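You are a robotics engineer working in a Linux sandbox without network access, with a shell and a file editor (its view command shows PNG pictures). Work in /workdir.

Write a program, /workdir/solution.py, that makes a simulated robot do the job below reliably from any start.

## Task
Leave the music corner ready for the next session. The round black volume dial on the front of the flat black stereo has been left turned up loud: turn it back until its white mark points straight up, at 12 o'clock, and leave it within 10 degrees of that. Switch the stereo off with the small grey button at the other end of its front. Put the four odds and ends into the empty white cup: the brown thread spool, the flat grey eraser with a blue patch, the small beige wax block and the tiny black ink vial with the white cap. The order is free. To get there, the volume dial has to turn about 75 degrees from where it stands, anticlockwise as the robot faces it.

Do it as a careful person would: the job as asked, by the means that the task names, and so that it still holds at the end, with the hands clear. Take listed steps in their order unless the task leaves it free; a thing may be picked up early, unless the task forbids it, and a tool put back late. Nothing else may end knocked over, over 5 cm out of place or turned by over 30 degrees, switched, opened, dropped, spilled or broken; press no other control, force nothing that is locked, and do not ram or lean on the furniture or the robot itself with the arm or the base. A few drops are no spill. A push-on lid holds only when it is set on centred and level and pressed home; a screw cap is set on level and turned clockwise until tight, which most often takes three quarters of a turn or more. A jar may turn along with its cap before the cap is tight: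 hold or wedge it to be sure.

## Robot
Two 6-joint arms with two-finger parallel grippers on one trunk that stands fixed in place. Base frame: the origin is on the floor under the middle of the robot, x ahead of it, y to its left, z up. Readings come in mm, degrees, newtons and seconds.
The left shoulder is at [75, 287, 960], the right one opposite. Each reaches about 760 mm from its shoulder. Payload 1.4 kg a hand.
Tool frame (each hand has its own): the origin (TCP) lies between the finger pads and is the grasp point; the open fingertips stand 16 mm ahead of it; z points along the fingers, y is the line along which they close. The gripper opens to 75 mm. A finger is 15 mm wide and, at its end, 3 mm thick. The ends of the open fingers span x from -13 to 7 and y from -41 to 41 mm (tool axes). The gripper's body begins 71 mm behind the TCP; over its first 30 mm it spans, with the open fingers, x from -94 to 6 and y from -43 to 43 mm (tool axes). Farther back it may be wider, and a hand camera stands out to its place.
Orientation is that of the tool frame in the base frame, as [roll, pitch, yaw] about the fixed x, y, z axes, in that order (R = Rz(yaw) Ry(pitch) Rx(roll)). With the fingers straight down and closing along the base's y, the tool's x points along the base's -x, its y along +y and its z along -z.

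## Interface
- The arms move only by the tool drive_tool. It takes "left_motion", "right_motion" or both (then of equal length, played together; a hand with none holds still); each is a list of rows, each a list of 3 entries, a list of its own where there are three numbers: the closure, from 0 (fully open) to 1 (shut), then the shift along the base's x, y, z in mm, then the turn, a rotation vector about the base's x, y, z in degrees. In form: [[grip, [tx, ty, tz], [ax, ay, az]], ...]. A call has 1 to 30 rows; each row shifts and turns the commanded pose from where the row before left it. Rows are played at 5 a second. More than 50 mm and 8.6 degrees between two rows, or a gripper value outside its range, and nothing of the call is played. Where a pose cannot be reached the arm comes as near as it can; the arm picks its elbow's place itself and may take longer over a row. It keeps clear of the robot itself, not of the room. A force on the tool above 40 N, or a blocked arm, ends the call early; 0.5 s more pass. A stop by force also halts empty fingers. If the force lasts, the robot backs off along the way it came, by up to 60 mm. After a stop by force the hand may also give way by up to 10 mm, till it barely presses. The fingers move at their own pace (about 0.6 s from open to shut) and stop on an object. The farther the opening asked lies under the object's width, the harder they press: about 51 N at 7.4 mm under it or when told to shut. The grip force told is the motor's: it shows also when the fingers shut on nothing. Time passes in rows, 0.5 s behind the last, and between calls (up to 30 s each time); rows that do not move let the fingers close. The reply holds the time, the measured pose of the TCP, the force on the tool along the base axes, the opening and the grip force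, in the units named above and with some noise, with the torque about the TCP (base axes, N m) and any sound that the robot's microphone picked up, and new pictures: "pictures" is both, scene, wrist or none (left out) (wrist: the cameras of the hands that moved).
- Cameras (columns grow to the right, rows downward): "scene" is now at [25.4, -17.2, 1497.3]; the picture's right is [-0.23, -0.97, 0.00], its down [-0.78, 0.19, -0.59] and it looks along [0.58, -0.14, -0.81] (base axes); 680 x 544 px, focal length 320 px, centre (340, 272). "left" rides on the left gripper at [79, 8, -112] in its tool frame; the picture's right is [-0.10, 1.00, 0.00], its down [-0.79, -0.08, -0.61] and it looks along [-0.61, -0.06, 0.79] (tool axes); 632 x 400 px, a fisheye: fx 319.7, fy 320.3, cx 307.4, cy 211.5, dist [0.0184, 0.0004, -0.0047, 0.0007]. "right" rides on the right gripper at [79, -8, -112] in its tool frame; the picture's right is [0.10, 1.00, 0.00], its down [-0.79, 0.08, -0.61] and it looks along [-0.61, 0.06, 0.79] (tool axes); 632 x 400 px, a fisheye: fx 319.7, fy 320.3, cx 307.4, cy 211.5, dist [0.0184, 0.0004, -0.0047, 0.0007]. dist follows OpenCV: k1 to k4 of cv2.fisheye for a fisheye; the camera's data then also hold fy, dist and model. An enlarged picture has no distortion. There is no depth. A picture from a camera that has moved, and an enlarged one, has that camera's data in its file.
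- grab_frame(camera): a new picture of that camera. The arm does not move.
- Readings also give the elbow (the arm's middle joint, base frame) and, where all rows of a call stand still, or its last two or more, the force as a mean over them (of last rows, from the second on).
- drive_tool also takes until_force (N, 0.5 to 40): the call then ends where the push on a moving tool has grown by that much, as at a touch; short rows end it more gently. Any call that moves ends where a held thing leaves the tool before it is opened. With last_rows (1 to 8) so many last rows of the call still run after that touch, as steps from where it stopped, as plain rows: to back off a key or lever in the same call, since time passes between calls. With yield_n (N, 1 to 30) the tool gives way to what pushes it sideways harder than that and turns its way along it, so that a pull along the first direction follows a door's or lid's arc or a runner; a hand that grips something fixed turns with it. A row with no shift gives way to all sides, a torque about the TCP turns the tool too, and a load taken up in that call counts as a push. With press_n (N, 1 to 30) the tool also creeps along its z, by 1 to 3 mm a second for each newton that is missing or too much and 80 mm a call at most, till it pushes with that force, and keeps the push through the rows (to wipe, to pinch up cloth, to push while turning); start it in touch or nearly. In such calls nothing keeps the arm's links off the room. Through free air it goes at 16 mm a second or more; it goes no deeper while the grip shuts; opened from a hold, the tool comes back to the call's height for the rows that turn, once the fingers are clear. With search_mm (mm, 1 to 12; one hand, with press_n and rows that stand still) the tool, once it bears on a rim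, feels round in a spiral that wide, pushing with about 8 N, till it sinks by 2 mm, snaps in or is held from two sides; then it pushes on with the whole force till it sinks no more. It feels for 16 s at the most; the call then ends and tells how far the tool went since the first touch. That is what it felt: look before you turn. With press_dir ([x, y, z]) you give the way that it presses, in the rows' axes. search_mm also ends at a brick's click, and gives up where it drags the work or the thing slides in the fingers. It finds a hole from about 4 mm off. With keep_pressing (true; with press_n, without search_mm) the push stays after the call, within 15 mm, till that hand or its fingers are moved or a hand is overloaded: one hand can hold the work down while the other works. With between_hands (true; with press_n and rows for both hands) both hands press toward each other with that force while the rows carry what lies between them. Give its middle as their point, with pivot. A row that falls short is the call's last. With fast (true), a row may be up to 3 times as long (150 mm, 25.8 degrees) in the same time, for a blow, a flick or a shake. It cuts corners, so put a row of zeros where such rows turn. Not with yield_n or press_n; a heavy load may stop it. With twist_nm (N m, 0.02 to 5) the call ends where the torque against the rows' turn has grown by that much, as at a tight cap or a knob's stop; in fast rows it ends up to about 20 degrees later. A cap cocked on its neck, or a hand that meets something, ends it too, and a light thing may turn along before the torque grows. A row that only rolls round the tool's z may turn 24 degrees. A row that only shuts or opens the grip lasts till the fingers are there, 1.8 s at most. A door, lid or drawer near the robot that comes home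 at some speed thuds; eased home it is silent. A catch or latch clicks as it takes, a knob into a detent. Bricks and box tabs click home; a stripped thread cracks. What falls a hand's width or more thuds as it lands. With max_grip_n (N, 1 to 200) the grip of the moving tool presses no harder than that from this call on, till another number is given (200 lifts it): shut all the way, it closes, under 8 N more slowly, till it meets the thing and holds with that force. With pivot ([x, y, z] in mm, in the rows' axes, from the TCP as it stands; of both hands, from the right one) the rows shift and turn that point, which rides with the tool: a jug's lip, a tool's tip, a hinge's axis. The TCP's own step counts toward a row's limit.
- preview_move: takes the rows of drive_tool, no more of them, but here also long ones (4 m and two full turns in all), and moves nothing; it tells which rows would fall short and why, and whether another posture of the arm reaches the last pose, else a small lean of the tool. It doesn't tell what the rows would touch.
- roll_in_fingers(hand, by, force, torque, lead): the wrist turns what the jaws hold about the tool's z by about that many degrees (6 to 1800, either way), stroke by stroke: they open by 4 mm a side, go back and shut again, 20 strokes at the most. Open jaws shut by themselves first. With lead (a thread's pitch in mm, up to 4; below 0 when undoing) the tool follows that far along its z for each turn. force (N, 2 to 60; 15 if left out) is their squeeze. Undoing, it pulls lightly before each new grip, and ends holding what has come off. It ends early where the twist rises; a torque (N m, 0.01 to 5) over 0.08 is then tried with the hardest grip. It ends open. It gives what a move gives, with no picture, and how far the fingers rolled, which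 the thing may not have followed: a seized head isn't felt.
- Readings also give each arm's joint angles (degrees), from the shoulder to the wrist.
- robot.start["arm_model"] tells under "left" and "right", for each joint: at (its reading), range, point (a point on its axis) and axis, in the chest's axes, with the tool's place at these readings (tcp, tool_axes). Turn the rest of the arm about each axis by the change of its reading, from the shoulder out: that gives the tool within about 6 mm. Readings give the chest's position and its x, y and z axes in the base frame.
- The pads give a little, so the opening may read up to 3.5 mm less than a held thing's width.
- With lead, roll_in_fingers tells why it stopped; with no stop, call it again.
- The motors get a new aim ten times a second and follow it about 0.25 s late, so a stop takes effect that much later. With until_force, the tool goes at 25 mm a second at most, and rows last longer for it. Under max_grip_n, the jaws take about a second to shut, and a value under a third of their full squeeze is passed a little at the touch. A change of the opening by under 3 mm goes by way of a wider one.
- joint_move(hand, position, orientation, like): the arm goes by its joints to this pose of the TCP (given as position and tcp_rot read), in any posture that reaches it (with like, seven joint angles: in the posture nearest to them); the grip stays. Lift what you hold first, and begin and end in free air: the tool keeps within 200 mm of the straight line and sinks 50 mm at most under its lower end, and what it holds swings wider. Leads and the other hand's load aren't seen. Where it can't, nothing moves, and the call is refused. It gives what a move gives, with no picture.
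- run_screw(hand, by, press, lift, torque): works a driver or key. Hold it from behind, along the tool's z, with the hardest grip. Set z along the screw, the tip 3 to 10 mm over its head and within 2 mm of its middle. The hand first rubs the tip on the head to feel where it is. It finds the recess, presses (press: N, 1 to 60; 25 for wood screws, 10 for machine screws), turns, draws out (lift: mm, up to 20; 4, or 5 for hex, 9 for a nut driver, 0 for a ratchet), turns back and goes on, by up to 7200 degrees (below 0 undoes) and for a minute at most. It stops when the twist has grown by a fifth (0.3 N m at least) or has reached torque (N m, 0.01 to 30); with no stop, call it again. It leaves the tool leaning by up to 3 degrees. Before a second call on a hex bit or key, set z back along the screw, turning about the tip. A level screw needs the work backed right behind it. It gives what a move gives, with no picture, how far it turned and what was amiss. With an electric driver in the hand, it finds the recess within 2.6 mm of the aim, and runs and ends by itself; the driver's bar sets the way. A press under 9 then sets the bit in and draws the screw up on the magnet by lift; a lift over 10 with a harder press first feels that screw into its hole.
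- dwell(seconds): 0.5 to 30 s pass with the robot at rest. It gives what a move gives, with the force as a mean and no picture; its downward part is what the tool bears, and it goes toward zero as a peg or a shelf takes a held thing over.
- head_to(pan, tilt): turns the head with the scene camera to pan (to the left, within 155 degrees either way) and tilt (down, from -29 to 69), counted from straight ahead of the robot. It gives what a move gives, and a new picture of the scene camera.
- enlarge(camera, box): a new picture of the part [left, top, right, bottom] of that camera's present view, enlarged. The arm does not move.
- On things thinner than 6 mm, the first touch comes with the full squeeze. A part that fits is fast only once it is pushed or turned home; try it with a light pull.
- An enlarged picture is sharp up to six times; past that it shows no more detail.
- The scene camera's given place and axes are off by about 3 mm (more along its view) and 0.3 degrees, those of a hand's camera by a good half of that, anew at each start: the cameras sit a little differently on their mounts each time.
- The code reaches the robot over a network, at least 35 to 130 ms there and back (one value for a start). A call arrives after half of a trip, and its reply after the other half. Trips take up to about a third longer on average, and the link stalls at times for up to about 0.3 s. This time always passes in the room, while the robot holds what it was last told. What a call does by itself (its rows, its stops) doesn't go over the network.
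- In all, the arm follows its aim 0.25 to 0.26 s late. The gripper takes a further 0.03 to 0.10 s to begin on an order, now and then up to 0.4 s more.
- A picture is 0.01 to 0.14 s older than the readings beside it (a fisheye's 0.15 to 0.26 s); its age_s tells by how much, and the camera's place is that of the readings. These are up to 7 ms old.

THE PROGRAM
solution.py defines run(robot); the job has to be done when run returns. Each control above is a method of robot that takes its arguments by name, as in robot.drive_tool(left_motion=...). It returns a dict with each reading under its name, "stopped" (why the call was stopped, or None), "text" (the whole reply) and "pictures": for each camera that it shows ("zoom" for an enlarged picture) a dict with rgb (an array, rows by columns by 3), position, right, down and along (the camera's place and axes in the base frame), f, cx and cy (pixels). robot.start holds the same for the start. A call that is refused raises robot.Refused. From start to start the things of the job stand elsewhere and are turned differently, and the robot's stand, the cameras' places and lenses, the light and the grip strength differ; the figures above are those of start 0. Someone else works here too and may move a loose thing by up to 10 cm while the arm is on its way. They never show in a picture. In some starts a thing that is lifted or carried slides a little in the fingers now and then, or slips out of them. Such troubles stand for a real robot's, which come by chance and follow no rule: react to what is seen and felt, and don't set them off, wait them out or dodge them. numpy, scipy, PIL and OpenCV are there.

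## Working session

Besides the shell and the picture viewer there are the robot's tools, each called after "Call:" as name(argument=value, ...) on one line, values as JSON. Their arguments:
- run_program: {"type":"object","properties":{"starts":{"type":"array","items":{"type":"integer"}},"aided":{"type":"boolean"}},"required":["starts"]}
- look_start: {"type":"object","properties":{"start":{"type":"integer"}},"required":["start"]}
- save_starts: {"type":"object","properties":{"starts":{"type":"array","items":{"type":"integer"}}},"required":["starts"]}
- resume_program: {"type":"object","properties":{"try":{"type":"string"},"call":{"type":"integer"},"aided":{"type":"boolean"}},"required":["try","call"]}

Start 0 reads:
clock: 0.0
left_position: [260.1, 86.1, 1023.7]
left_tcp_rot: [-180.0, 0.4, 179.9]
left_ft_force: [-0.3, 0.8, 0.7]
left_moment: [0.02, 0.02, 0.02]
left_opening: 75.0
left_grasp_force: 0.1
left_joint angles: [41.4, 12.1, 0.0, 81.1, 86.5, 90.3, 41.3]
left_elbow: [117.6, 252.1, 1218.3]
right_position: [285.8, -170.7, 1023.3]
right_tcp_rot: [179.6, -0.1, -179.8]
right_ft_force: [-0.4, 0.3, 0.1]
right_moment: [0.05, 0.01, -0.01]
right_opening: 75.1
right_grasp_force: 0.1
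right_joint angles: [25.4, 6.5, 0.0, 87.8, 85.6, 89.6, 25.2]
right_elbow: [107.4, -274.8, 1224.3]
chest position: [0.1, 0.0, 959.9]
chest axes: [[1.0, 0.0004, 0.0], [-0.0004, 1.0, 0.0], [0.0, 0.0, 1.0]]
head pan, tilt: [-13.6, 53.6]
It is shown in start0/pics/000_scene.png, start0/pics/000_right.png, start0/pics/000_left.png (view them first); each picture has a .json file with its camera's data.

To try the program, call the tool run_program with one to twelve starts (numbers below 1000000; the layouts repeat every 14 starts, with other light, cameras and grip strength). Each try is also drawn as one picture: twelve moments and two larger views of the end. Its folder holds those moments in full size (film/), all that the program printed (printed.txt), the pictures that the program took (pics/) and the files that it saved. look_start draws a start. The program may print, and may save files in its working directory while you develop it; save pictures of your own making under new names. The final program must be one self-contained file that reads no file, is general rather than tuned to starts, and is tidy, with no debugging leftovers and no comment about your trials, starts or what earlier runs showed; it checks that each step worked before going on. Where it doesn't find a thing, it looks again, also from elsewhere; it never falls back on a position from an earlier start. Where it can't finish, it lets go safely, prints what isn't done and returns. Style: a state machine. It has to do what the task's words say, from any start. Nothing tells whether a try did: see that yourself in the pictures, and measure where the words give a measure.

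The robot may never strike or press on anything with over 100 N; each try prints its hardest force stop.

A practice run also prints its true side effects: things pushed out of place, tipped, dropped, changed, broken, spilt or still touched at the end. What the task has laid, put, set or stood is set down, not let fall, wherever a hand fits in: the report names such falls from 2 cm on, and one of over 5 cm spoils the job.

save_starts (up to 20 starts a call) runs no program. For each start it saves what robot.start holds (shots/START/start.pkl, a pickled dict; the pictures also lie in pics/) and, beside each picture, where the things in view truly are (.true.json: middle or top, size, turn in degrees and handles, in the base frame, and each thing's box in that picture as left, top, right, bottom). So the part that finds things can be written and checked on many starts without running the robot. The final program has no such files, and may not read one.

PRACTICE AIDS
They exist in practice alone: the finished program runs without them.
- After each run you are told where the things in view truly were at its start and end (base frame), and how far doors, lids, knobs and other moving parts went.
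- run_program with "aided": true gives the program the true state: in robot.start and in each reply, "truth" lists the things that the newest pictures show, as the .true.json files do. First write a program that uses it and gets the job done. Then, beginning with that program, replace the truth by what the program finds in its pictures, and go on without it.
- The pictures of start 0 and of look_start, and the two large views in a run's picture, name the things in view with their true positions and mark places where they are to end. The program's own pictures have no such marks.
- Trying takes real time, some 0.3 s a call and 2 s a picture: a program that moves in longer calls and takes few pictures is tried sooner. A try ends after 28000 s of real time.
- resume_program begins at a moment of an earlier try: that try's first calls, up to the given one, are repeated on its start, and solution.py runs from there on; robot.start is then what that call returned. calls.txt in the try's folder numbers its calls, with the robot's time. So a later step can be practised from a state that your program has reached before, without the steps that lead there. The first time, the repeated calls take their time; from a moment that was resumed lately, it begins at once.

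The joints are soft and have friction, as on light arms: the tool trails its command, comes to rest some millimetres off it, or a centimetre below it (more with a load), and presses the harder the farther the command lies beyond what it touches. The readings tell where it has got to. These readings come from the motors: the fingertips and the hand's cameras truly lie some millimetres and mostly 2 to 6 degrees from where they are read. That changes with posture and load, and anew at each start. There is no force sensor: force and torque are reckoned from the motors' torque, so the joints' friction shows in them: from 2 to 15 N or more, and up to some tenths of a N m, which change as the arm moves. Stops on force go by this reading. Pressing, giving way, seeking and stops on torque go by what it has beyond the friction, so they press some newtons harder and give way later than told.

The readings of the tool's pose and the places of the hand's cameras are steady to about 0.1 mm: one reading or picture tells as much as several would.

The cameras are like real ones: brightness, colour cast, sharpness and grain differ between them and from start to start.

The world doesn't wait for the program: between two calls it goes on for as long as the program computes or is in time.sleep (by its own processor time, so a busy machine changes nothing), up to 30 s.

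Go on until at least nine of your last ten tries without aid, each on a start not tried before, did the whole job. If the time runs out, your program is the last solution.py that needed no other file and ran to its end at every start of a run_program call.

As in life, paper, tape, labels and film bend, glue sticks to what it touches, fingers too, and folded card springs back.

```bash
cd /workdir; ls -laR . | head -50; cat start0/pics/*.json; nproc; free -g; python3 -c "import sys, numpy, scipy, cv2, PIL; print(sys.version, numpy.__version__, scipy.__version__, cv2.__version__, PIL.__version__)"; pip list 2>/dev/null
```

```text
.:
total 16
drwxr-xr-x  4 agent agent 4096 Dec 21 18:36 .
drwxr-xr-x 22 root  root  4096 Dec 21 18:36 ..
drwxr-xr-x  2 agent agent 4096 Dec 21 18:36 pics
drwxr-xr-x  3 agent agent 4096 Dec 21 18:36 start0

./pics:
total 8
drwxr-xr-x 2 agent agent 4096 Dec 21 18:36 .
drwxr-xr-x 4 agent agent 4096 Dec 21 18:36 ..

./start0:
total 12
drwxr-xr-x 3 agent agent 4096 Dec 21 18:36 .
drwxr-xr-x 4 agent agent 4096 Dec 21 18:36 ..
drwxr-xr-x 2 agent agent 4096 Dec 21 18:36 pics

./start0/pics:
total 1160
drwxr-xr-x 2 agent agent   4096 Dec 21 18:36 .
drwxr-xr-x 3 agent agent   4096 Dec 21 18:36 ..
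-rw-r--r-- 1 agent agent    271 Jan  1  1970 000_left.json
-rw-r--r-- 1 agent agent 296553 Jan  1  1970 000_left.png
-rw-r--r-- 1 agent agent    273 Jan  1  1970 000_right.json
-rw-r--r-- 1 agent agent 330673 Jan  1  1970 000_right.png
-rw-r--r-- 1 agent agent    195 Jan  1  1970 000_scene.json
-rw-r--r-- 1 agent agent 535157 Jan  1  1970 000_scene.png
{"position": [179.8, 94.2, 1135.6], "right": [0.099, 0.9951, 0.0008], "down": [0.7825, -0.0782, 0.6177], "along": [0.6147, -0.0605, -0.7864], "f": 319.7, "cx": 307.4, "cy": 211.5, "fy": 320.3, "dist": [0.0184, 0.0004, -0.0047, 0.0007], "model": "fisheye", "age_s": 0.184}{"position": [208.0, -179.1, 1136.0], "right": [-0.1019, 0.9948, 0.0071], "down": [0.7881, 0.0763, 0.6108], "along": [0.6071, 0.0679, -0.7917], "f": 319.7, "cx": 307.4, "cy": 211.5, "fy": 320.3, "dist": [0.0184, 0.0004, -0.0047, 0.0007], "model": "fisheye", "age_s": 0.204}{"position": [25.4, -17.2, 1497.3], "right": [-0.234, -0.9722, 0.0], "down": [-0.7829, 0.1885, -0.5929], "along": [0.5764, -0.1387, -0.8053], "f": 319.8, "cx": 340.0, "cy": 272.0, "age_s": 0.111}2
               total        used        free      shared  buff/cache   available
Mem:               3           0           3           0           0           3
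Swap:              0           0           0
3.13.15 (main, Aug  5 2026, 12:25:43) [GCC 15.3.0] 2.3.5 1.16.1 4.12.0 12.3.0
```

View /workdir/start0/pics/000_scene.png

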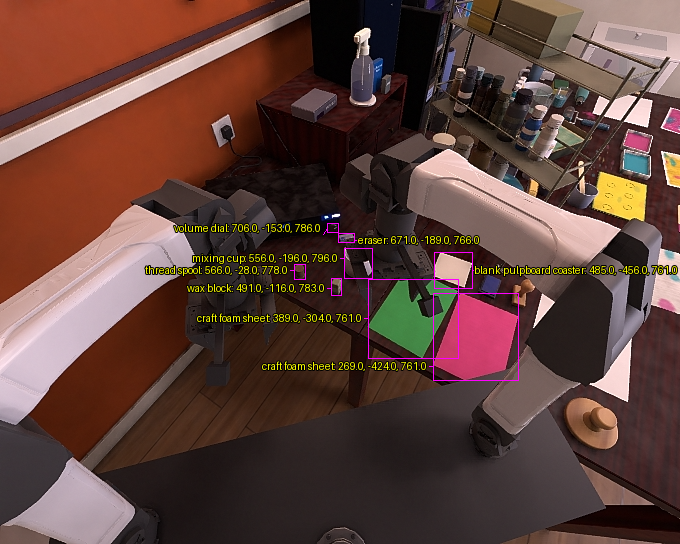

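View /workdir/start0/pics/000_right.png

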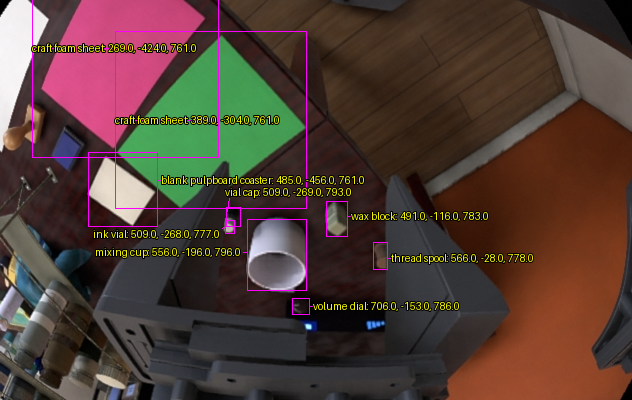

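View /workdir/start0/pics/000_left.png

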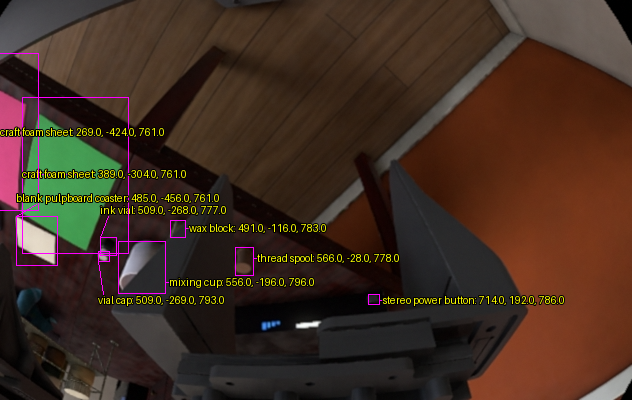

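Call:
save_starts(starts=[0,1,2,3,4,5,6,7,8,9,10,11,12,13,14,15,16,17,18,19])

```text
shots/0: start.pkl, pics/000_scene.true.json, pics/000_right.true.json, pics/000_left.true.json
shots/1: start.pkl, pics/000_scene.true.json, pics/000_right.true.json, pics/000_left.true.json
shots/2: start.pkl, pics/000_scene.true.json, pics/000_right.true.json, pics/000_left.true.json
shots/3: start.pkl, pics/000_scene.true.json, pics/000_right.true.json, pics/000_left.true.json
shots/4: start.pkl, pics/000_scene.true.json, pics/000_right.true.json, pics/000_left.true.json
shots/5: start.pkl, pics/000_scene.true.json, pics/000_right.true.json, pics/000_left.true.json
shots/6: start.pkl, pics/000_scene.true.json, pics/000_right.true.json, pics/000_left.true.json
shots/7: start.pkl, pics/000_scene.true.json, pics/000_right.true.json, pics/000_left.true.json
shots/8: start.pkl, pics/000_scene.true.json, pics/000_right.true.json, pics/000_left.true.json
shots/9: start.pkl, pics/000_scene.true.json, pics/000_right.true.json, pics/000_left.true.json
shots/10: start.pkl, pics/000_scene.true.json, pics/000_right.true.json, pics/000_left.true.json
shots/11: start.pkl, pics/000_scene.true.json, pics/000_right.true.json, pics/000_left.true.json
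shots/12: start.pkl, pics/000_scene.true.json, pics/000_right.true.json, pics/000_left.true.json
shots/13: start.pkl, pics/000_scene.true.json, pics/000_right.true.json, pics/000_left.true.json
shots/14: start.pkl, pics/000_scene.true.json, pics/000_right.true.json, pics/000_left.true.json
shots/15: start.pkl, pics/000_scene.true.json, pics/000_right.true.json, pics/000_left.true.json
shots/16: start.pkl, pics/000_scene.true.json, pics/000_right.true.json, pics/000_left.true.json
shots/17: start.pkl, pics/000_scene.true.json, pics/000_right.true.json, pics/000_left.true.json
shots/18: start.pkl, pics/000_scene.true.json, pics/000_right.true.json, pics/000_left.true.json
shots/19: start.pkl, pics/000_scene.true.json, pics/000_right.true.json, pics/000_left.true.json
```

Call:
look_start(start=1)

```text
clock: 0.0
left_position: [257.5, 87.3, 1023.5]
left_tcp_rot: [-179.6, -0.2, 179.8]
left_ft_force: [0.9, 0.7, 0.4]
left_moment: [-0.03, -0.03, 0.03]
left_opening: 74.8
left_grasp_force: 0.0
left_joint angles: [41.2, 11.6, 0.0, 81.8, 86.4, 89.6, 41.0]
left_elbow: [115.2, 253.2, 1221.8]
right_position: [248.4, -110.1, 1023.4]
right_tcp_rot: [179.5, -0.2, -179.6]
right_ft_force: [-0.9, 0.3, 0.2]
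right_moment: [-0.02, 0.02, -0.01]
right_opening: 75.0
right_grasp_force: 0.0
right_joint angles: [39.0, 6.7, 0.0, 87.6, 85.5, 89.5, 38.6]
right_elbow: [98.2, -265.5, 1220.5]
chest position: [0.0, 0.1, 960.0]
chest axes: [[1.0, 0.0, 0.0], [0.0, 1.0, 0.0], [0.0, 0.0, 1.0]]
head pan, tilt: [-4.2, 56.8]
pictures: runs/002_start1/pics/000_scene.png, runs/002_start1/pics/000_right.png, runs/002_start1/pics/000_left.png
```

```bash
cd /workdir; cat shots/0/pics/*.true.json; echo; python3 -c "
import pickle,pprint
d=pickle.load(open('shots/0/start.pkl','rb'))
for k,v in d.items():
    if k=='pictures':
        for c,p in v.items(): print(c,{a:(b if a!='rgb' else b.shape) for a,b in p.items()})
    else: print(k,':',v)
"
```

```text
{"time_s": 0.0, "things": [{"name": "thread spool", "centre": [566.0, -28.0, 778.0], "size": [26.0, 26.0, 36.0], "yaw": -45.0, "tilt": 0, "foot_top_z": [760.0, 796.0], "box": [235, 247, 253, 275]}, {"name": "mixing cup", "centre": [556.0, -196.0, 796.0], "size": [84.0, 83.0, 72.0], "yaw": -57.0, "tilt": 0, "foot_top_z": [760.0, 832.0], "box": [118, 241, 165, 293]}, {"name": "eraser", "centre": [671.0, -189.0, 766.0], "size": [22.0, 45.0, 12.0], "yaw": 1.0, "tilt": 0, "foot_top_z": [760.0, 772.0]}, {"name": "wax block", "centre": [491.0, -116.0, 783.0], "size": [22.0, 22.0, 47.0], "yaw": -34.0, "tilt": 0, "foot_top_z": [760.0, 807.0], "box": [170, 220, 185, 237]}, {"name": "ink vial", "centre": [509.0, -268.0, 777.0], "size": [22.0, 22.0, 34.0], "yaw": -45.0, "tilt": 0, "foot_top_z": [760.0, 794.0], "box": [100, 237, 116, 255]}, {"name": "volume dial", "centre": [706.0, -153.0, 786.0], "handles": [[703.0, -153.0, 786.0]], "moves": "turns", "axis": [1.0, 0.0, 0.0], "pivot": [713.0, -153.0, 786.0], "now": 75.0, "shut_open": [-120.0, 120.0]}, {"name":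 "stereo power button", "centre": [714.0, 192.0, 786.0], "moves": "slides", "axis": [1.0, 0.0, 0.0], "now": -0.0, "shut_open": [0.0, 4.0], "box": [368, 294, 379, 304]}, {"name": "craft foam sheet", "centre": [389.0, -304.0, 761.0], "corners": [[366.0, -168.0, 761.0], [255.0, -272.0, 761.0], [412.0, -439.0, 761.0], [523.0, -336.0, 761.0]], "top_z": 762.0, "box": [22, 97, 128, 253]}, {"name": "vial cap", "centre": [509.0, -269.0, 793.0], "size": [17.0, 17.0, 8.0], "yaw": -45.0, "tilt": 0, "foot_top_z": [789.0, 797.0], "box": [98, 251, 109, 261]}, {"name": "craft foam sheet", "centre": [269.0, -424.0, 761.0], "corners": [[405.0, -444.0, 761.0], [235.0, -291.0, 761.0], [133.0, -404.0, 761.0], [303.0, -557.0, 761.0]], "top_z": 762.0, "box": [-52, 53, 38, 210]}, {"name": "blank pulpboard coaster", "centre": [485.0, -456.0, 761.0], "size": [95.0, 95.0, 3.0], "yaw": -40.0, "tilt": 0, "foot_top_z": [760.0, 763.0], "box": [16, 216, 57, 265]}]}{"time_s": 0.0, "things": [{"name": "thread spool", "centre": [566.0, -28.0, 778.0], "size": [26.0, 26.0, 36.0], "yaw": -45.0, "tilt": 0, "foot_top_z": [760.0, 796.0], "box": [373, 242, 387, 269]}, {"name": "mixing cup", "centre": [556.0, -196.0, 796.0], "size": [84.0, 83.0, 72.0], "yaw": -57.0, "tilt": 0, "foot_top_z": [760.0, 832.0], "box": [247, 219, 306, 290]}, {"name": "eraser", "centre": [671.0, -189.0, 766.0], "size": [22.0, 45.0, 12.0], "yaw": 1.0, "tilt": 0, "foot_top_z": [760.0, 772.0]}, {"name": "wax block", "centre": [491.0, -116.0, 783.0], "size": [22.0, 22.0, 47.0], "yaw": -34.0, "tilt": 0, "foot_top_z": [760.0, 807.0], "box": [326, 201, 347, 236]}, {"name": "ink vial", "centre": [509.0, -268.0, 777.0], "size": [22.0, 22.0, 34.0], "yaw": -45.0, "tilt": 0, "foot_top_z": [760.0, 794.0], "box": [226, 207, 240, 226]}, {"name": "volume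 dial", "centre": [706.0, -153.0, 786.0], "handles": [[703.0, -153.0, 786.0]], "moves": "turns", "axis": [1.0, 0.0, 0.0], "pivot": [713.0, -153.0, 786.0], "now": 75.0, "shut_open": [-120.0, 120.0], "box": [292, 298, 309, 314]}, {"name": "stereo power button", "centre": [714.0, 192.0, 786.0], "moves": "slides", "axis": [1.0, 0.0, 0.0], "now": -0.0, "shut_open": [0.0, 4.0]}, {"name": "craft foam sheet", "centre": [389.0, -304.0, 761.0], "corners": [[366.0, -168.0, 761.0], [255.0, -272.0, 761.0], [412.0, -439.0, 761.0], [523.0, -336.0, 761.0]], "top_z": 762.0, "box": [115, 31, 306, 208]}, {"name": "vial cap", "centre": [509.0, -269.0, 793.0], "size": [17.0, 17.0, 8.0], "yaw": -45.0, "tilt": 0, "foot_top_z": [789.0, 797.0], "box": [225, 220, 234, 233]}, {"name": "craft foam sheet", "centre": [269.0, -424.0, 761.0], "corners": [[405.0, -444.0, 761.0], [235.0, -291.0, 761.0], [133.0, -404.0, 761.0], [303.0, -557.0, 761.0]], "top_z": 762.0, "box": [32, -57, 218, 157]}, {"name": "blank pulpboard coaster", "centre": [485.0, -456.0, 761.0], "size": [95.0, 95.0, 3.0], "yaw": -40.0, "tilt": 0, "foot_top_z": [760.0, 763.0], "box": [88, 152, 157, 226]}]}{"time_s": 0.0, "things": [{"name": "thread spool", "centre": [566.0, -28.0, 778.0], "size": [26.0, 26.0, 36.0], "yaw": -45.0, "tilt": 0, "foot_top_z": [760.0, 796.0], "box": [294, 264, 305, 279]}, {"name": "mixing cup", "centre": [556.0, -196.0, 796.0], "size": [84.0, 83.0, 72.0], "yaw": -57.0, "tilt": 0, "foot_top_z": [760.0, 832.0], "box": [344, 248, 372, 278]}, {"name": "eraser", "centre": [671.0, -189.0, 766.0], "size": [22.0, 45.0, 12.0], "yaw": 1.0, "tilt": 0, "foot_top_z": [760.0, 772.0], "box": [338, 233, 354, 242]}, {"name": "wax block", "centre": [491.0, -116.0, 783.0], "size": [22.0, 22.0, 47.0], "yaw": -34.0, "tilt": 0, "foot_top_z":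 [760.0, 807.0], "box": [331, 278, 341, 295]}, {"name": "ink vial", "centre": [509.0, -268.0, 777.0], "size": [22.0, 22.0, 34.0], "yaw": -45.0, "tilt": 0, "foot_top_z": [760.0, 794.0]}, {"name": "volume dial", "centre": [706.0, -153.0, 786.0], "handles": [[703.0, -153.0, 786.0]], "moves": "turns", "axis": [1.0, 0.0, 0.0], "pivot": [713.0, -153.0, 786.0], "now": 75.0, "shut_open": [-120.0, 120.0], "box": [327, 223, 338, 232]}, {"name": "stereo power button", "centre": [714.0, 192.0, 786.0], "moves": "slides", "axis": [1.0, 0.0, 0.0], "now": -0.0, "shut_open": [0.0, 4.0]}, {"name": "craft foam sheet", "centre": [389.0, -304.0, 761.0], "corners": [[366.0, -168.0, 761.0], [255.0, -272.0, 761.0], [412.0, -439.0, 761.0], [523.0, -336.0, 761.0]], "top_z": 762.0, "box": [368, 279, 458, 358]}, {"name": "vial cap", "centre": [509.0, -269.0, 793.0], "size": [17.0, 17.0, 8.0], "yaw": -45.0, "tilt": 0, "foot_top_z": [789.0, 797.0]}, {"name": "craft foam sheet", "centre": [269.0, -424.0, 761.0], "corners": [[405.0, -444.0, 761.0], [235.0, -291.0, 761.0], [133.0, -404.0, 761.0], [303.0, -557.0, 761.0]], "top_z": 762.0, "box": [433, 293, 518, 380]}, {"name": "blank pulpboard coaster", "centre": [485.0, -456.0, 761.0], "size": [95.0, 95.0, 3.0], "yaw": -40.0, "tilt": 0, "foot_top_z": [760.0, 763.0], "box": [434, 252, 472, 288]}]}
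stopped : None
text : clock: 0.0
left_position: [260.1, 86.1, 1023.7]
left_tcp_rot: [-180.0, 0.4, 179.9]
left_ft_force: [-0.3, 0.8, 0.7]
left_moment: [0.02, 0.02, 0.02]
left_opening: 75.0
left_grasp_force: 0.1
left_joint angles: [41.4, 12.1, 0.0, 81.1, 86.5, 90.3, 41.3]
left_elbow: [117.6, 252.1, 1218.3]
right_position: [285.8, -170.7, 1023.3]
right_tcp_rot: [179.6, -0.1, -179.8]
right_ft_force: [-0.4, 0.3, 0.1]
right_moment: [0.05, 0.01, -0.01]
right_opening: 75.1
right_grasp_force: 0.1
right_joint angles: [25.4, 6.5, 0.0, 87.8, 85.6, 89.6, 25.2]
right_elbow: [107.4, -274.8, 1224.3]
chest position: [0.1, 0.0, 959.9]
chest axes: [[1.0, 0.0004, 0.0], [-0.0004, 1.0, 0.0], [0.0, 0.0, 1.0]]
head pan, tilt: [-13.6, 53.6]
clock : 0.0
left_position : [260.1, 86.1, 1023.7]
left_tcp_rot : [-180.0, 0.4, 179.9]
left_ft_force : [-0.3, 0.8, 0.7]
left_moment : [0.02, 0.02, 0.02]
left_opening : 75.0
left_grasp_force : 0.1
left_joint angles : [41.4, 12.1, 0.0, 81.1, 86.5, 90.3, 41.3]
left_elbow : [117.6, 252.1, 1218.3]
right_position : [285.8, -170.7, 1023.3]
right_tcp_rot : [179.6, -0.1, -179.8]
right_ft_force : [-0.4, 0.3, 0.1]
right_moment : [0.05, 0.01, -0.01]
right_opening : 75.1
right_grasp_force : 0.1
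right_joint angles : [25.4, 6.5, 0.0, 87.8, 85.6, 89.6, 25.2]
right_elbow : [107.4, -274.8, 1224.3]
chest position : [0.1, 0.0, 959.9]
chest axes : [[1.0, 0.0004, 0.0], [-0.0004, 1.0, 0.0], [0.0, 0.0, 1.0]]
head pan, tilt : [-13.6, 53.6]
scene {'position': array([  25.4,  -17.2, 1497.3]), 'right': array([-0.234 , -0.9722,  0.    ]), 'down': array([-0.7829,  0.1885, -0.5929]), 'along': array([ 0.5764, -0.1387, -0.8053]), 'f': 319.8, 'cx': 340.0, 'cy': 272.0, 'age_s': 0.111, 'rgb': (544, 680, 3)}
right {'position': array([ 208. , -179.1, 1136. ]), 'right': array([-0.1019,  0.9948,  0.0071]), 'down': array([0.7881, 0.0763, 0.6108]), 'along': array([ 0.6071,  0.0679, -0.7917]), 'f': 319.7, 'cx': 307.4, 'cy': 211.5, 'fy': 320.3, 'dist': array([ 0.0184,  0.0004, -0.0047,  0.0007]), 'model': 'fisheye', 'age_s': 0.204, 'rgb': (400, 632, 3)}
left {'position': array([ 179.8,   94.2, 1135.6]), 'right': array([9.900e-02, 9.951e-01, 8.000e-04]), 'down': array([ 0.7825, -0.0782,  0.6177]), 'along': array([ 0.6147, -0.0605, -0.7864]), 'f': 319.7, 'cx': 307.4, 'cy': 211.5, 'fy': 320.3, 'dist': array([ 0.0184,  0.0004, -0.0047,  0.0007]), 'model': 'fisheye', 'age_s': 0.184, 'rgb': (400, 632, 3)}
arm_model : {'left': {'at': [41.41, 12.06, 0.0, 81.14, 86.46, 90.26, 41.29], 'range': [[-148.0, 173.0], [-88.0, 118.0], [0.0, 0.0], [2.0, 175.0], [-88.0, 88.0], [2.0, 178.0], [-118.0, 118.0]], 'point': [[60.0, 300.0, -40.9], [75.0, 286.8, 0.0], [75.0, 286.8, 0.0], [116.3, 250.3, 258.2], [302.3, 86.3, 304.4], [332.3, 59.9, 230.7], [302.9, 86.0, 195.1]], 'axis': [[0.0, 0.0, -1.0], [0.6615, 0.75, 0.0], [0.0, 0.0, 0.0], [0.6615, 0.75, 0.0], [0.6615, 0.75, 0.0], [0.75, -0.6615, 0.006], [-0.0075, 0.0006, 1.0]], 'slides': [False, False, False, False, False, False, False], 'tcp': [259.9, 86.0, 63.8], 'tool_axes':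 [[-1.0, 0.0022, -0.0075], [0.0022, 1.0, -0.0006], [0.0075, -0.0006, -1.0]]}, 'right': {'at': [25.44, 6.52, 0.0, 87.85, 85.57, 89.62, 25.22], 'range': [[-148.0, 173.0], [-88.0, 118.0], [0.0, 0.0], [2.0, 175.0], [-88.0, 88.0], [2.0, 178.0], [-118.0, 118.0]], 'point': [[60.0, -300.0, -40.9], [78.1, -291.4, 0.0], [78.1, -291.4, 0.0], [105.1, -278.5, 262.3], [329.9, -171.6, 303.4], [365.6, -154.6, 229.5], [329.9, -171.4, 194.1]], 'axis': [[0.0, 0.0, 1.0], [-0.4296, 0.903, 0.0], [0.0, 0.0, 0.0], [-0.4296, 0.903, 0.0], [-0.4296, 0.903, 0.0], [-0.903, -0.4296, -0.001], [-0.0019, 0.0064, -1.0]], 'slides': [False, False, False, False, False, False, False], 'tcp': [285.6, -170.7, 63.2], 'tool_axes': [[-1.0, -0.0038, 0.0019], [-0.0038, 1.0, 0.0064], [-0.0019, 0.0064, -1.0]]}}
```

View /workdir/runs/002_start1/pics/000_scene.png

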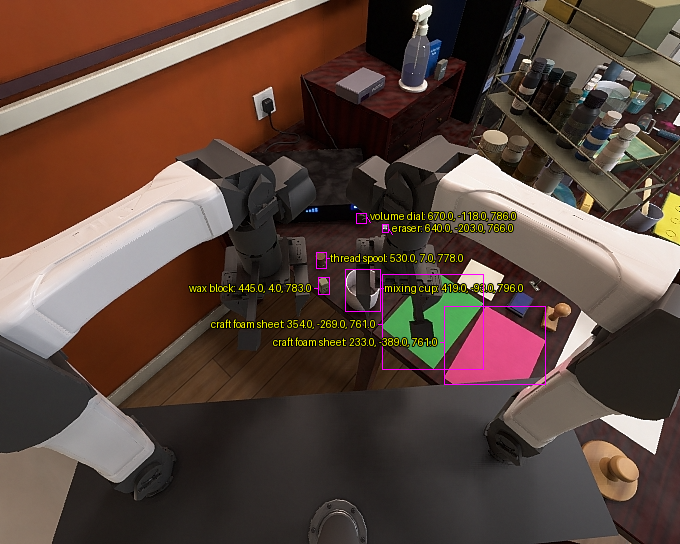

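```bash
cd /workdir; python3 -c "
import json,pickle
for s in range(20):
    th={}
    for c in ['scene','left','right']:
        for t in json.load(open(f'shots/{s}/pics/000_{c}.true.json'))['things']:
            th[t['name']]=t
    d=pickle.load(open(f'shots/{s}/start.pkl','rb'))
    print('==',s,d['head pan, tilt'],d['left_position'],d['right_position'],d['pictures']['scene']['f'],d['pictures']['left']['f'], d['chest position'])
    for n,t in th.items():
        if 'foam' in n or 'cap' in n: continue
        print('   ',n,t['centre'],t.get('size'),t.get('yaw'),t.get('tilt'),t.get('axis'),t.get('now'))
"
```

```text
== 0 [-13.6, 53.6] [260.1, 86.1, 1023.7] [285.8, -170.7, 1023.3] 319.8 319.7 [0.1, 0.0, 959.9]
    thread spool [566.0, -28.0, 778.0] [26.0, 26.0, 36.0] -45.0 0 None None
    mixing cup [556.0, -196.0, 796.0] [84.0, 83.0, 72.0] -57.0 0 None None
    eraser [671.0, -189.0, 766.0] [22.0, 45.0, 12.0] 1.0 0 None None
    wax block [491.0, -116.0, 783.0] [22.0, 22.0, 47.0] -34.0 0 None None
    ink vial [509.0, -268.0, 777.0] [22.0, 22.0, 34.0] -45.0 0 None None
    volume dial [706.0, -153.0, 786.0] None None None [1.0, 0.0, 0.0] 75.0
    stereo power button [714.0, 192.0, 786.0] None None None [1.0, 0.0, 0.0] -0.0
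    blank pulpboard coaster [485.0, -456.0, 761.0] [95.0, 95.0, 3.0] -40.0 0 None None
== 1 [-4.2, 56.8] [257.5, 87.3, 1023.5] [248.4, -110.1, 1023.4] 319.3 319.7 [0.0, 0.1, 960.0]
    thread spool [530.0, 7.0, 778.0] [26.0, 26.0, 36.0] -45.0 0 None None
    mixing cup [419.0, -93.0, 796.0] [84.0, 83.0, 72.0] -135.0 0 None None
    eraser [640.0, -203.0, 766.0] [22.0, 45.0, 12.0] 166.0 0 None None
    wax block [445.0, 4.0, 783.0] [22.0, 22.0, 47.0] -66.0 0 None None
    ink vial [474.0, -233.0, 777.0] [22.0, 22.0, 34.0] -45.0 0 None None
    volume dial [670.0, -118.0, 786.0] None None None [1.0, 0.0, 0.0] 75.0
    stereo power button [679.0, 227.0, 786.0] None None None [1.0, 0.0, 0.0] -0.0
== 2 [6.5, 55.4] [257.7, 92.9, 1023.2] [281.6, -176.7, 1023.2] 310.9 319.7 [0.0, -0.0, 959.9]
    thread spool [530.0, 7.0, 778.0] [26.0, 26.0, 36.0] -45.0 0 None None
    mixing cup [501.0, -82.0, 796.0] [84.0, 83.0, 72.0] 143.0 0 None None
    eraser [614.0, -235.0, 766.0] [22.0, 45.0, 12.0] 127.0 0 None None
    wax block [397.0, -95.0, 783.0] [22.0, 22.0, 47.0] 15.0 0 None None
    ink vial [474.0, -233.0, 777.0] [22.0, 22.0, 34.0] -45.0 0 None None
    volume dial [670.0, -118.0, 786.0] None None None [1.0, 0.0, 0.0] 75.0
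    stereo power button [679.0, 227.0, 786.0] None None None [1.0, 0.0, 0.0] -0.0
    blank pulpboard coaster [449.0, -421.0, 761.0] [95.0, 95.0, 3.0] -40.0 0 None None
    ink pad [368.0, -495.0, 767.0] [70.0, 45.0, 14.0] -45.0 0 None None
    rubber stamp [318.0, -551.0, 799.0] [62.0, 32.0, 78.0] -35.0 0 None None
== 3 [-4.3, 42.6] [257.7, 91.1, 1022.6] [281.1, -177.2, 1022.9] 276.9 319.7 [-0.0, 0.1, 960.0]
    thread spool [601.0, 7.0, 778.0] [26.0, 26.0, 36.0] -45.0 0 None None
    mixing cup [535.0, -34.0, 796.0] [84.0, 83.0, 72.0] -41.0 0 None None
    eraser [667.0, -166.0, 766.0] [22.0, 45.0, 12.0] -54.0 0 None None
    wax block [521.0, -129.0, 783.0] [22.0, 22.0, 47.0] -41.0 0 None None
    ink vial [545.0, -233.0, 777.0] [22.0, 22.0, 34.0] -45.0 0 None None
    volume dial [741.0, -118.0, 786.0] None None None [1.0, 0.0, 0.0] 75.0
    blank pulpboard coaster [520.0, -421.0, 761.0] [95.0, 95.0, 3.0] -40.0 0 None None
    ink pad [439.0, -495.0, 767.0] [70.0, 45.0, 14.0] -45.0 0 None None
== 4 [5.3, 58.9] [260.4, 77.7, 1024.1] [299.8, -146.7, 1023.3] 312.1 319.7 [-0.1, -0.2, 960.1]
    thread spool [530.0, 7.0, 778.0] [26.0, 26.0, 36.0] -45.0 0 None None
    mixing cup [532.0, -134.0, 796.0] [84.0, 83.0, 72.0] -44.0 0 None None
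    eraser [605.0, -192.0, 766.0] [22.0, 45.0, 12.0] -127.0 0 None None
    wax block [424.0, -76.0, 783.0] [22.0, 22.0, 47.0] -87.0 0 None None
    ink vial [474.0, -233.0, 777.0] [22.0, 22.0, 34.0] -45.0 0 None None
    volume dial [670.0, -118.0, 786.0] None None None [1.0, 0.0, 0.0] 75.0
    blank pulpboard coaster [449.0, -421.0, 761.0] [95.0, 95.0, 3.0] -40.0 0 None None
    ink pad [368.0, -495.0, 767.0] [70.0, 45.0, 14.0] -45.0 0 None None
== 5 [-14.0, 56.2] [270.1, 62.8, 1023.0] [272.7, -192.2, 1023.1] 293.5 319.7 [0.1, -0.2, 960.1]
    thread spool [566.0, -28.0, 778.0] [26.0, 26.0, 36.0] -45.0 0 None None
    mixing cup [511.0, -85.0, 796.0] [84.0, 83.0, 72.0] -118.0 0 None None
    eraser [603.0, -232.0, 766.0] [22.0, 45.0, 12.0] 12.0 0 None None
    wax block [450.0, -148.0, 783.0] [22.0, 22.0, 47.0] -35.0 0 None None
    ink vial [509.0, -268.0, 777.0] [22.0, 22.0, 34.0] -45.0 0 None None
    volume dial [706.0, -153.0, 786.0] None None None [1.0, 0.0, 0.0] 75.0
    stereo power button [714.0, 192.0, 786.0] None None None [1.0, 0.0, 0.0] -0.0
    blank pulpboard coaster [485.0, -456.0, 761.0] [95.0, 95.0, 3.0] -40.0 0 None None
    ink pad [403.0, -530.0, 767.0] [70.0, 45.0, 14.0] -45.0 0 None None
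== 6 [2.4, 43.3] [264.9, 66.6, 1024.7] [279.6, -180.9, 1023.2] 275.6 319.7 [-0.2, 0.1, 959.9]
    thread spool [601.0, 7.0, 778.0] [26.0, 26.0, 36.0] -45.0 0 None None
    mixing cup [557.0, -63.0, 796.0] [84.0, 83.0, 72.0] -148.0 0 None None
    eraser [587.0, -280.0, 766.0] [22.0, 45.0, 12.0] 162.0 0 None None
    wax block [508.0, -168.0, 783.0] [22.0, 22.0, 47.0] 86.0 0 None None
    ink vial [545.0, -233.0, 777.0] [22.0, 22.0, 34.0] -45.0 0 None None
    volume dial [741.0, -118.0, 786.0] None None None [1.0, 0.0, 0.0] 75.0
    blank pulpboard coaster [520.0, -421.0, 761.0] [95.0, 95.0, 3.0] -40.0 0 None None
    ink pad [439.0, -495.0, 767.0] [70.0, 45.0, 14.0] -45.0 0 None None
    rubber stamp [389.0, -551.0, 799.0] [62.0, 32.0, 78.0] -35.0 0 None None
== 7 [-10.2, 58.9] [306.1, 298.5, 1023.7] [314.7, -237.2, 1023.6] 331.2 319.7 [-0.0, -0.0, 960.1]
    thread spool [566.0, -28.0, 778.0] [26.0, 26.0, 36.0] -45.0 0 None None
    mixing cup [549.0, -139.0, 796.0] [84.0, 83.0, 72.0] -84.0 0 None None
    eraser [712.0, -250.0, 766.0] [22.0, 45.0, 12.0] 20.0 0 None None
    wax block [488.0, -214.0, 783.0] [22.0, 22.0, 47.0] 76.0 0 None None
    ink vial [509.0, -269.0, 777.0] [22.0, 22.0, 34.0] -45.0 0 None None
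    volume dial [705.0, -153.0, 786.0] None None None [1.0, 0.0, 0.0] 75.0
    stereo power button [714.0, 192.0, 786.0] None None None [1.0, 0.0, 0.0] -0.0
    blank pulpboard coaster [484.0, -456.0, 761.0] [95.0, 95.0, 3.0] -40.0 0 None None
    ink pad [403.0, -530.0, 767.0] [70.0, 45.0, 14.0] -45.0 0 None None
    rubber stamp [354.0, -587.0, 799.0] [62.0, 32.0, 78.0] -35.0 0 None None
== 8 [4.2, 49.5] [252.4, 107.0, 1023.3] [247.1, -114.0, 1023.7] 337.3 319.7 [0.1, -0.1, 960.0]
    thread spool [566.0, 42.0, 778.0] [26.0, 26.0, 36.0] -45.0 0 None None
    mixing cup [580.0, -72.0, 796.0] [84.0, 83.0, 72.0] -110.0 0 None None
    wax block [461.0, -157.0, 783.0] [22.0, 22.0, 47.0] -49.0 0 None None
    ink vial [509.0, -198.0, 777.0] [22.0, 22.0, 34.0] -45.0 0 None None
    volume dial [705.0, -83.0, 786.0] None None None [1.0, 0.0, 0.0] 75.0
    blank pulpboard coaster [484.0, -385.0, 761.0] [95.0, 95.0, 3.0] -40.0 0 None None
    ink pad [403.0, -460.0, 767.0] [70.0, 45.0, 14.0] -45.0 0 None None
== 9 [-4.8, 50.5] [305.5, 300.4, 1022.9] [296.7, -150.4, 1023.4] 348.0 319.7 [0.1, -0.1, 960.1]
    thread spool [530.0, 7.0, 778.0] [26.0, 26.0, 36.0] -45.0 0 None None
    mixing cup [525.0, -148.0, 796.0] [84.0, 83.0, 72.0] 144.0 0 None None
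    eraser [634.0, -306.0, 766.0] [22.0, 45.0, 12.0] -160.0 0 None None
    wax block [441.0, -61.0, 783.0] [22.0, 22.0, 47.0] 14.0 0 None None
    ink vial [474.0, -233.0, 777.0] [22.0, 22.0, 34.0] -45.0 0 None None
    volume dial [670.0, -118.0, 786.0] None None None [1.0, 0.0, 0.0] 75.0
    stereo power button [679.0, 227.0, 786.0] None None None [1.0, 0.0, 0.0] -0.0
    blank pulpboard coaster [449.0, -421.0, 761.0] [95.0, 95.0, 3.0] -40.0 0 None None
    ink pad [368.0, -495.0, 767.0] [70.0, 45.0, 14.0] -45.0 0 None None
== 10 [3.3, 59.3] [259.1, 82.0, 1023.7] [276.2, -184.2, 1022.8] 321.3 319.7 [0.1, 0.1, 960.0]
    thread spool [601.0, 7.0, 778.0] [26.0, 26.0, 36.0] -45.0 0 None None
    mixing cup [593.0, -102.0, 796.0] [84.0, 83.0, 72.0] 144.0 0 None None
    eraser [709.0, -331.0, 766.0] [22.0, 45.0, 12.0] 155.0 0 None None
    wax block [489.0, -159.0, 783.0] [22.0, 22.0, 47.0] -102.0 0 None None
    ink vial [545.0, -233.0, 777.0] [22.0, 22.0, 34.0] -45.0 0 None None
    volume dial [741.0, -118.0, 786.0] None None None [1.0, 0.0, 0.0] 75.0
    blank pulpboard coaster [520.0, -421.0, 761.0] [95.0, 95.0, 3.0] -40.0 0 None None
    ink pad [439.0, -495.0, 767.0] [70.0, 45.0, 14.0] -45.0 0 None None
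== 11 [0.9, 50.9] [264.9, 68.4, 1023.7] [310.5, -243.0, 1023.2] 321.1 319.7 [0.0, 0.1, 960.0]
    thread spool [566.0, -28.0, 778.0] [26.0, 26.0, 36.0] -45.0 0 None None
    mixing cup [495.0, -95.0, 796.0] [84.0, 83.0, 72.0] -82.0 0 None None
    eraser [634.0, -202.0, 766.0] [22.0, 45.0, 12.0] 113.0 0 None None
    wax block [445.0, -182.0, 783.0] [22.0, 22.0, 47.0] 84.0 0 None None
    ink vial [509.0, -269.0, 777.0] [22.0, 22.0, 34.0] -45.0 0 None None
    volume dial [705.0, -153.0, 786.0] None None None [1.0, 0.0, 0.0] 75.0
    blank pulpboard coaster [484.0, -456.0, 761.0] [95.0, 95.0, 3.0] -40.0 0 None None
    ink pad [403.0, -530.0, 767.0] [70.0, 45.0, 14.0] -45.0 0 None None
    rubber stamp [354.0, -587.0, 799.0] [62.0, 32.0, 78.0] -35.0 0 None None
== 12 [-13.8, 47.5] [265.3, 59.7, 1023.4] [285.3, -171.9, 1023.3] 332.5 319.7 [0.0, -0.1, 960.1]
    thread spool [566.0, -28.0, 778.0] [26.0, 26.0, 36.0] -45.0 0 None None
    mixing cup [555.0, -172.0, 796.0] [84.0, 83.0, 72.0] 2.0 0 None None
    eraser [611.0, -343.0, 766.0] [22.0, 45.0, 12.0] 38.0 0 None None
    wax block [467.0, -78.0, 783.0] [22.0, 22.0, 47.0] 69.0 0 None None
    ink vial [509.0, -268.0, 777.0] [22.0, 22.0, 34.0] -45.0 0 None None
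    volume dial [706.0, -153.0, 786.0] None None None [1.0, 0.0, 0.0] 75.0
    stereo power button [714.0, 192.0, 786.0] None None None [1.0, 0.0, 0.0] -0.0
    blank pulpboard coaster [485.0, -456.0, 761.0] [95.0, 95.0, 3.0] -40.0 0 None None
== 13 [-2.8, 56.9] [261.0, 76.9, 1023.9] [275.0, -188.2, 1023.2] 336.7 319.7 [-0.1, -0.1, 959.9]
    thread spool [530.0, 7.0, 778.0] [26.0, 26.0, 36.0] -45.0 0 None None
    mixing cup [513.0, -145.0, 796.0] [84.0, 83.0, 72.0] -177.0 0 None None
    eraser [555.0, -248.0, 766.0] [22.0, 45.0, 12.0] 102.0 0 None None
    wax block [408.0, -109.0, 783.0] [22.0, 22.0, 47.0] 165.0 0 None None
    ink vial [474.0, -233.0, 777.0] [22.0, 22.0, 34.0] -45.0 0 None None
    volume dial [670.0, -118.0, 786.0] None None None [1.0, 0.0, 0.0] 75.0
    blank pulpboard coaster [449.0, -421.0, 761.0] [95.0, 95.0, 3.0] -40.0 0 None None
    ink pad [368.0, -495.0, 767.0] [70.0, 45.0, 14.0] -45.0 0 None None
    rubber stamp [318.0, -551.0, 799.0] [62.0, 32.0, 78.0] -35.0 0 None None
== 14 [-4.5, 59.7] [305.8, 300.3, 1026.9] [295.8, -160.5, 1026.8] 322.6 319.7 [-0.1, -0.1, 960.1]
    thread spool [566.0, -28.0, 778.0] [26.0, 26.0, 36.0] -45.0 0 None None
    mixing cup [556.0, -196.0, 796.0] [84.0, 83.0, 72.0] -57.0 0 None None
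    eraser [671.0, -189.0, 766.0] [22.0, 45.0, 12.0] 1.0 0 None None
    wax block [491.0, -116.0, 783.0] [22.0, 22.0, 47.0] -34.0 0 None None
    ink vial [509.0, -268.0, 777.0] [22.0, 22.0, 34.0] -45.0 0 None None
    volume dial [706.0, -153.0, 786.0] None None None [1.0, 0.0, 0.0] 75.0
    stereo power button [714.0, 192.0, 786.0] None None None [1.0, 0.0, 0.0] -0.0
    blank pulpboard coaster [485.0, -456.0, 761.0] [95.0, 95.0, 3.0] -40.0 0 None None
== 15 [7.5, 65.6] [255.7, 97.1, 1023.3] [285.6, -170.4, 1022.9] 261.2 319.7 [-0.0, -0.0, 959.9]
    thread spool [530.0, 7.0, 778.0] [26.0, 26.0, 36.0] -45.0 0 None None
    mixing cup [419.0, -93.0, 796.0] [84.0, 83.0, 72.0] -135.0 0 None None
    eraser [640.0, -203.0, 766.0] [22.0, 45.0, 12.0] 166.0 0 None None
    wax block [445.0, 4.0, 783.0] [22.0, 22.0, 47.0] -66.0 0 None None
    ink vial [474.0, -233.0, 777.0] [22.0, 22.0, 34.0] -45.0 0 None None
    volume dial [670.0, -118.0, 786.0] None None None [1.0, 0.0, 0.0] 75.0
    stereo power button [679.0, 227.0, 786.0] None None None [1.0, 0.0, 0.0] -0.0
    blank pulpboard coaster [449.0, -421.0, 761.0] [95.0, 95.0, 3.0] -40.0 0 None None
    ink pad [368.0, -495.0, 767.0] [70.0, 45.0, 14.0] -45.0 0 None None
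== 16 [4.2, 57.1] [264.4, 71.5, 1023.6] [287.5, -167.5, 1023.2] 350.3 319.7 [0.0, -0.0, 959.9]
    thread spool [530.0, 7.0, 778.0] [26.0, 26.0, 36.0] -45.0 0 None None
    mixing cup [501.0, -82.0, 796.0] [84.0, 83.0, 72.0] 143.0 0 None None
    eraser [614.0, -235.0, 766.0] [22.0, 45.0, 12.0] 127.0 0 None None
    wax block [397.0, -95.0, 783.0] [22.0, 22.0, 47.0] 15.0 0 None None
    ink vial [474.0, -233.0, 777.0] [22.0, 22.0, 34.0] -45.0 0 None None
    volume dial [670.0, -118.0, 786.0] None None None [1.0, 0.0, 0.0] 75.0
    blank pulpboard coaster [449.0, -421.0, 761.0] [95.0, 95.0, 3.0] -40.0 0 None None
    ink pad [368.0, -495.0, 767.0] [70.0, 45.0, 14.0] -45.0 0 None None
== 17 [-4.3, 54.6] [260.2, 83.7, 1022.6] [299.9, -143.6, 1023.4] 336.7 319.7 [0.0, -0.1, 959.9]
    thread spool [601.0, 7.0, 778.0] [26.0, 26.0, 36.0] -45.0 0 None None
    mixing cup [535.0, -34.0, 796.0] [84.0, 83.0, 72.0] -41.0 0 None None
    eraser [667.0, -166.0, 766.0] [22.0, 45.0, 12.0] -54.0 0 None None
    wax block [521.0, -129.0, 783.0] [22.0, 22.0, 47.0] -41.0 0 None None
    ink vial [545.0, -233.0, 777.0] [22.0, 22.0, 34.0] -45.0 0 None None
    volume dial [741.0, -118.0, 786.0] None None None [1.0, 0.0, 0.0] 75.0
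    blank pulpboard coaster [520.0, -421.0, 761.0] [95.0, 95.0, 3.0] -40.0 0 None None
== 18 [6.6, 53.9] [280.9, 434.1, 1019.5] [288.6, -162.5, 1023.0] 295.0 319.7 [-0.0, -0.2, 959.9]
    thread spool [530.0, 7.0, 778.0] [26.0, 26.0, 36.0] -45.0 0 None None
    mixing cup [532.0, -134.0, 796.0] [84.0, 83.0, 72.0] -44.0 0 None None
    eraser [605.0, -192.0, 766.0] [22.0, 45.0, 12.0] -127.0 0 None None
    wax block [424.0, -76.0, 783.0] [22.0, 22.0, 47.0] -87.0 0 None None
    ink vial [474.0, -233.0, 777.0] [22.0, 22.0, 34.0] -45.0 0 None None
    volume dial [670.0, -118.0, 786.0] None None None [1.0, 0.0, 0.0] 75.0
    stereo power button [679.0, 227.0, 786.0] None None None [1.0, 0.0, 0.0] -0.0
    blank pulpboard coaster [449.0, -421.0, 761.0] [95.0, 95.0, 3.0] -40.0 0 None None
    ink pad [368.0, -495.0, 767.0] [70.0, 45.0, 14.0] -45.0 0 None None
== 19 [-18.5, 52.5] [269.5, 64.3, 1023.6] [292.6, -158.6, 1023.1] 295.4 319.7 [0.1, -0.0, 960.0]
    thread spool [566.0, -28.0, 778.0] [26.0, 26.0, 36.0] -45.0 0 None None
    mixing cup [511.0, -85.0, 796.0] [84.0, 83.0, 72.0] -118.0 0 None None
    eraser [603.0, -232.0, 766.0] [22.0, 45.0, 12.0] 12.0 0 None None
    wax block [450.0, -148.0, 783.0] [22.0, 22.0, 47.0] -35.0 0 None None
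    ink vial [509.0, -268.0, 777.0] [22.0, 22.0, 34.0] -45.0 0 None None
    volume dial [706.0, -153.0, 786.0] None None None [1.0, 0.0, 0.0] 75.0
    stereo power button [714.0, 192.0, 786.0] None None None [1.0, 0.0, 0.0] -0.0
    blank pulpboard coaster [485.0, -456.0, 761.0] [95.0, 95.0, 3.0] -40.0 0 None None
```

```bash
cd /workdir; cat > solution.py <<'EOF'
import numpy as np, pickle, os
from scipy.spatial.transform import Rotation as Rot
def run(robot):
    print(os.getcwd(), dir(robot))
    r=robot.start
    log=[r]
    L=np.array([230,330,1060.])-r['left_position']; R=np.array([200,-400,1060.])-r['right_position']
    n=8
    r=robot.drive_tool(left_motion=[[0,list(L/n),[0,0,0]]]*n,right_motion=[[0,list(R/n),[0,0,0]]]*n,pictures='both')
    print(r['text']); log.append(r)
    r=robot.head_to(pan=-8,tilt=48); log.append(r)
    print(r['text'])
    for box in ([170,110,510,382],[280,180,450,316],[170,150,340,286],[300,170,413,260]):
        r=robot.enlarge(camera='scene',box=box); log.append(r)
        print(r['text'], {k:(v if k!='rgb' else v.shape) for k,v in r['pictures']['zoom'].items()})
    pickle.dump(log,open('log.pkl','wb'))
EOF
```

```text
(no output)
```

Call:
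run_program(starts=[0], aided=true)

```text
start 0: the program ran to its end; ended at 3 s after 6 calls; force stops 0; side effects: none; picture: runs/003_start0/film.png
truly, at the start (base frame, mm): thread spool middle [566.0, -28.0, 778.0], turned -45.0 degrees; mixing cup middle [556.0, -196.0, 796.0], turned -57.0 degrees; eraser middle [671.0, -189.0, 766.0], turned 1.0 degrees; wax block middle [491.0, -116.0, 783.0], turned -34.0 degrees; ink vial middle [509.0, -268.0, 777.0], turned -45.0 degrees; volume dial middle [706.0, -153.0, 786.0], turned to 75.0 degrees (shut -120.0, open 120.0); stereo power button middle [714.0, 192.0, 786.0], slid to -0.0 (shut 0.0, open 4.0); craft foam sheet middle [389.0, -304.0, 761.0]; vial cap middle [509.0, -269.0, 793.0], turned -45.0 degrees; craft foam sheet middle [269.0, -424.0, 761.0]; blank pulpboard coaster middle [485.0, -456.0, 761.0], turned -40.0 degrees
truly, at the end (base frame, mm): thread spool middle [566.0, -28.0, 778.0], turned -45.0 degrees; mixing cup middle [556.0, -196.0, 796.0], turned -57.0 degrees; eraser middle [671.0, -189.0, 766.0], turned 1.0 degrees; wax block middle [491.0, -116.0, 783.0], turned -34.0 degrees; ink vial middle [509.0, -268.0, 777.0], turned -45.0 degrees; volume dial middle [706.0, -153.0, 786.0], turned to 75.0 degrees (shut -120.0, open 120.0); stereo power button middle [714.0, 192.0, 786.0], slid to -0.0 (shut 0.0, open 4.0); craft foam sheet middle [389.0, -304.0, 761.0]; craft foam sheet middle [269.0, -424.0, 761.0]; vial cap middle [509.0, -269.0, 793.0], turned -45.0 degrees; blank pulpboard coaster middle [485.0, -456.0, 761.0], turned -40.0 degrees; ink pad middle [403.0, -530.0, 767.0], turned -45.0 degrees; rubber stamp middle [354.0, -587.0, 799.0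], turned -35.0 degrees
truly, parts that move: volume dial turns from -120 (shut) to 120 (open) degrees: 75 at the start, 75 to 75 on the way, 75 at the end; stereo power button slides from 0 (shut) to 4 (open) mm: -0 at the start, -0 to -0 on the way, -0 at the end
.6, 2.2, 1.1]
right_moment: [-0.04, -0.01, -0.07]
right_opening: 75.1
right_grasp_force: 0.0
right_joint angles: [12.0, -4.1, 0.0, 96.4, 87.6, 89.8, 11.9]
right_elbow: [62.5, -299.0, 1222.8]
right hand out of reach, approached as far as the arm can: row 3 (row 3: joint 4 at its end (1 is at the shoulder); short by 8.0 mm and 0.0 degrees)
left joints allow a turn about the tool's z of: [80.0, -10.0]
right joints allow a turn about the tool's z of: [40.0, -70.0]
chest position: [0.1, 0.0, 959.9]
chest axes: [[1.0, 0.0, 0.0], [0.0, 1.0, 0.0], [0.0, 0.0, 1.0]]
head pan, tilt: [-13.6, 53.6]
clock: 2.5
left_position: [250.6, 175.7, 1035.6]
left_tcp_rot: [179.8, 0.7, -179.9]
left_ft_force: [1.7, -2.0, 1.1]
left_moment: [0.0, -0.05, 0.06]
left_opening: 75.0
left_grasp_force: 0.1
left_joint angles: [28.2, -0.7, 0.0, 92.5, 87.8, 90.5, 28.3]
left_elbow: [71.9, 293.8, 1223.5]
right_position: [259.0, -247.9, 1033.1]
right_tcp_rot: [179.8, 0.1, -179.9]
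right_ft_force: [2.0, 1.5, 1.5]
right_moment: [-0.03, -0.03, -0.08]
right_opening: 75.1
right_grasp_force: 0.1
right_joint angles: [12.0, -4.1, 0.0, 96.4, 87.6, 89.8, 11.9]
right_elbow: [62.5, -299.0, 1222.8]
chest position: [0.1, 0.0, 959.9]
chest axes: [[1.0, 0.0, 0.0], [0.0, 1.0, 0.0], [0.0, 0.0, 1.0]]
head pan, tilt: [-7.9, 48.0]
2.00 times; it has an f, cx and cy of its own {'position': array([  32. ,  -10.9, 1504.8]), 'right': array([-0.1377, -0.9905,  0.    ]), 'down': array([-0.736 ,  0.1024, -0.6692]), 'along': array([ 0.6628, -0.0922, -0.7431]), 'f': 639.5, 'cx': 340.0, 'cy': 324.0, 'age_s': 0.121, 'rgb': (544, 680, 3)}
4.00 times; it has an f, cx and cy of its own {'position': array([  32. ,  -10.9, 1504.8]), 'right': array([-0.1377, -0.9905,  0.    ]), 'down': array([-0.736 ,  0.1023, -0.6692]), 'along': array([ 0.6628, -0.0922, -0.7431]), 'f': 1279.0, 'cx': 240.0, 'cy': 368.0, 'age_s': 0.131, 'rgb': (544, 680, 3)}
4.00 times; it has an f, cx and cy of its own {'position': array([  32. ,  -10.9, 1504.8]), 'right': array([-0.1377, -0.9905,  0.    ]), 'down': array([-0.736 ,  0.1023, -0.6692]), 'along': array([ 0.6628, -0.0922, -0.7431]), 'f': 1279.0, 'cx': 680.0, 'cy': 488.0, 'age_s': 0.131, 'rgb': (544, 680, 3)}
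6.02 times; it has an f, cx and cy of its own {'position': array([  32. ,  -10.9, 1504.8]), 'right': array([-0.1377, -0.9905,  0.    ]), 'down': array([-0.736 ,  0.1023, -0.6692]), 'along': array([ 0.6628, -0.0922, -0.7431]), 'f': 1924.2, 'cx': 240.7, 'cy': 615.0, 'age_s': 0.108, 'rgb': (544, 680, 3)}
```

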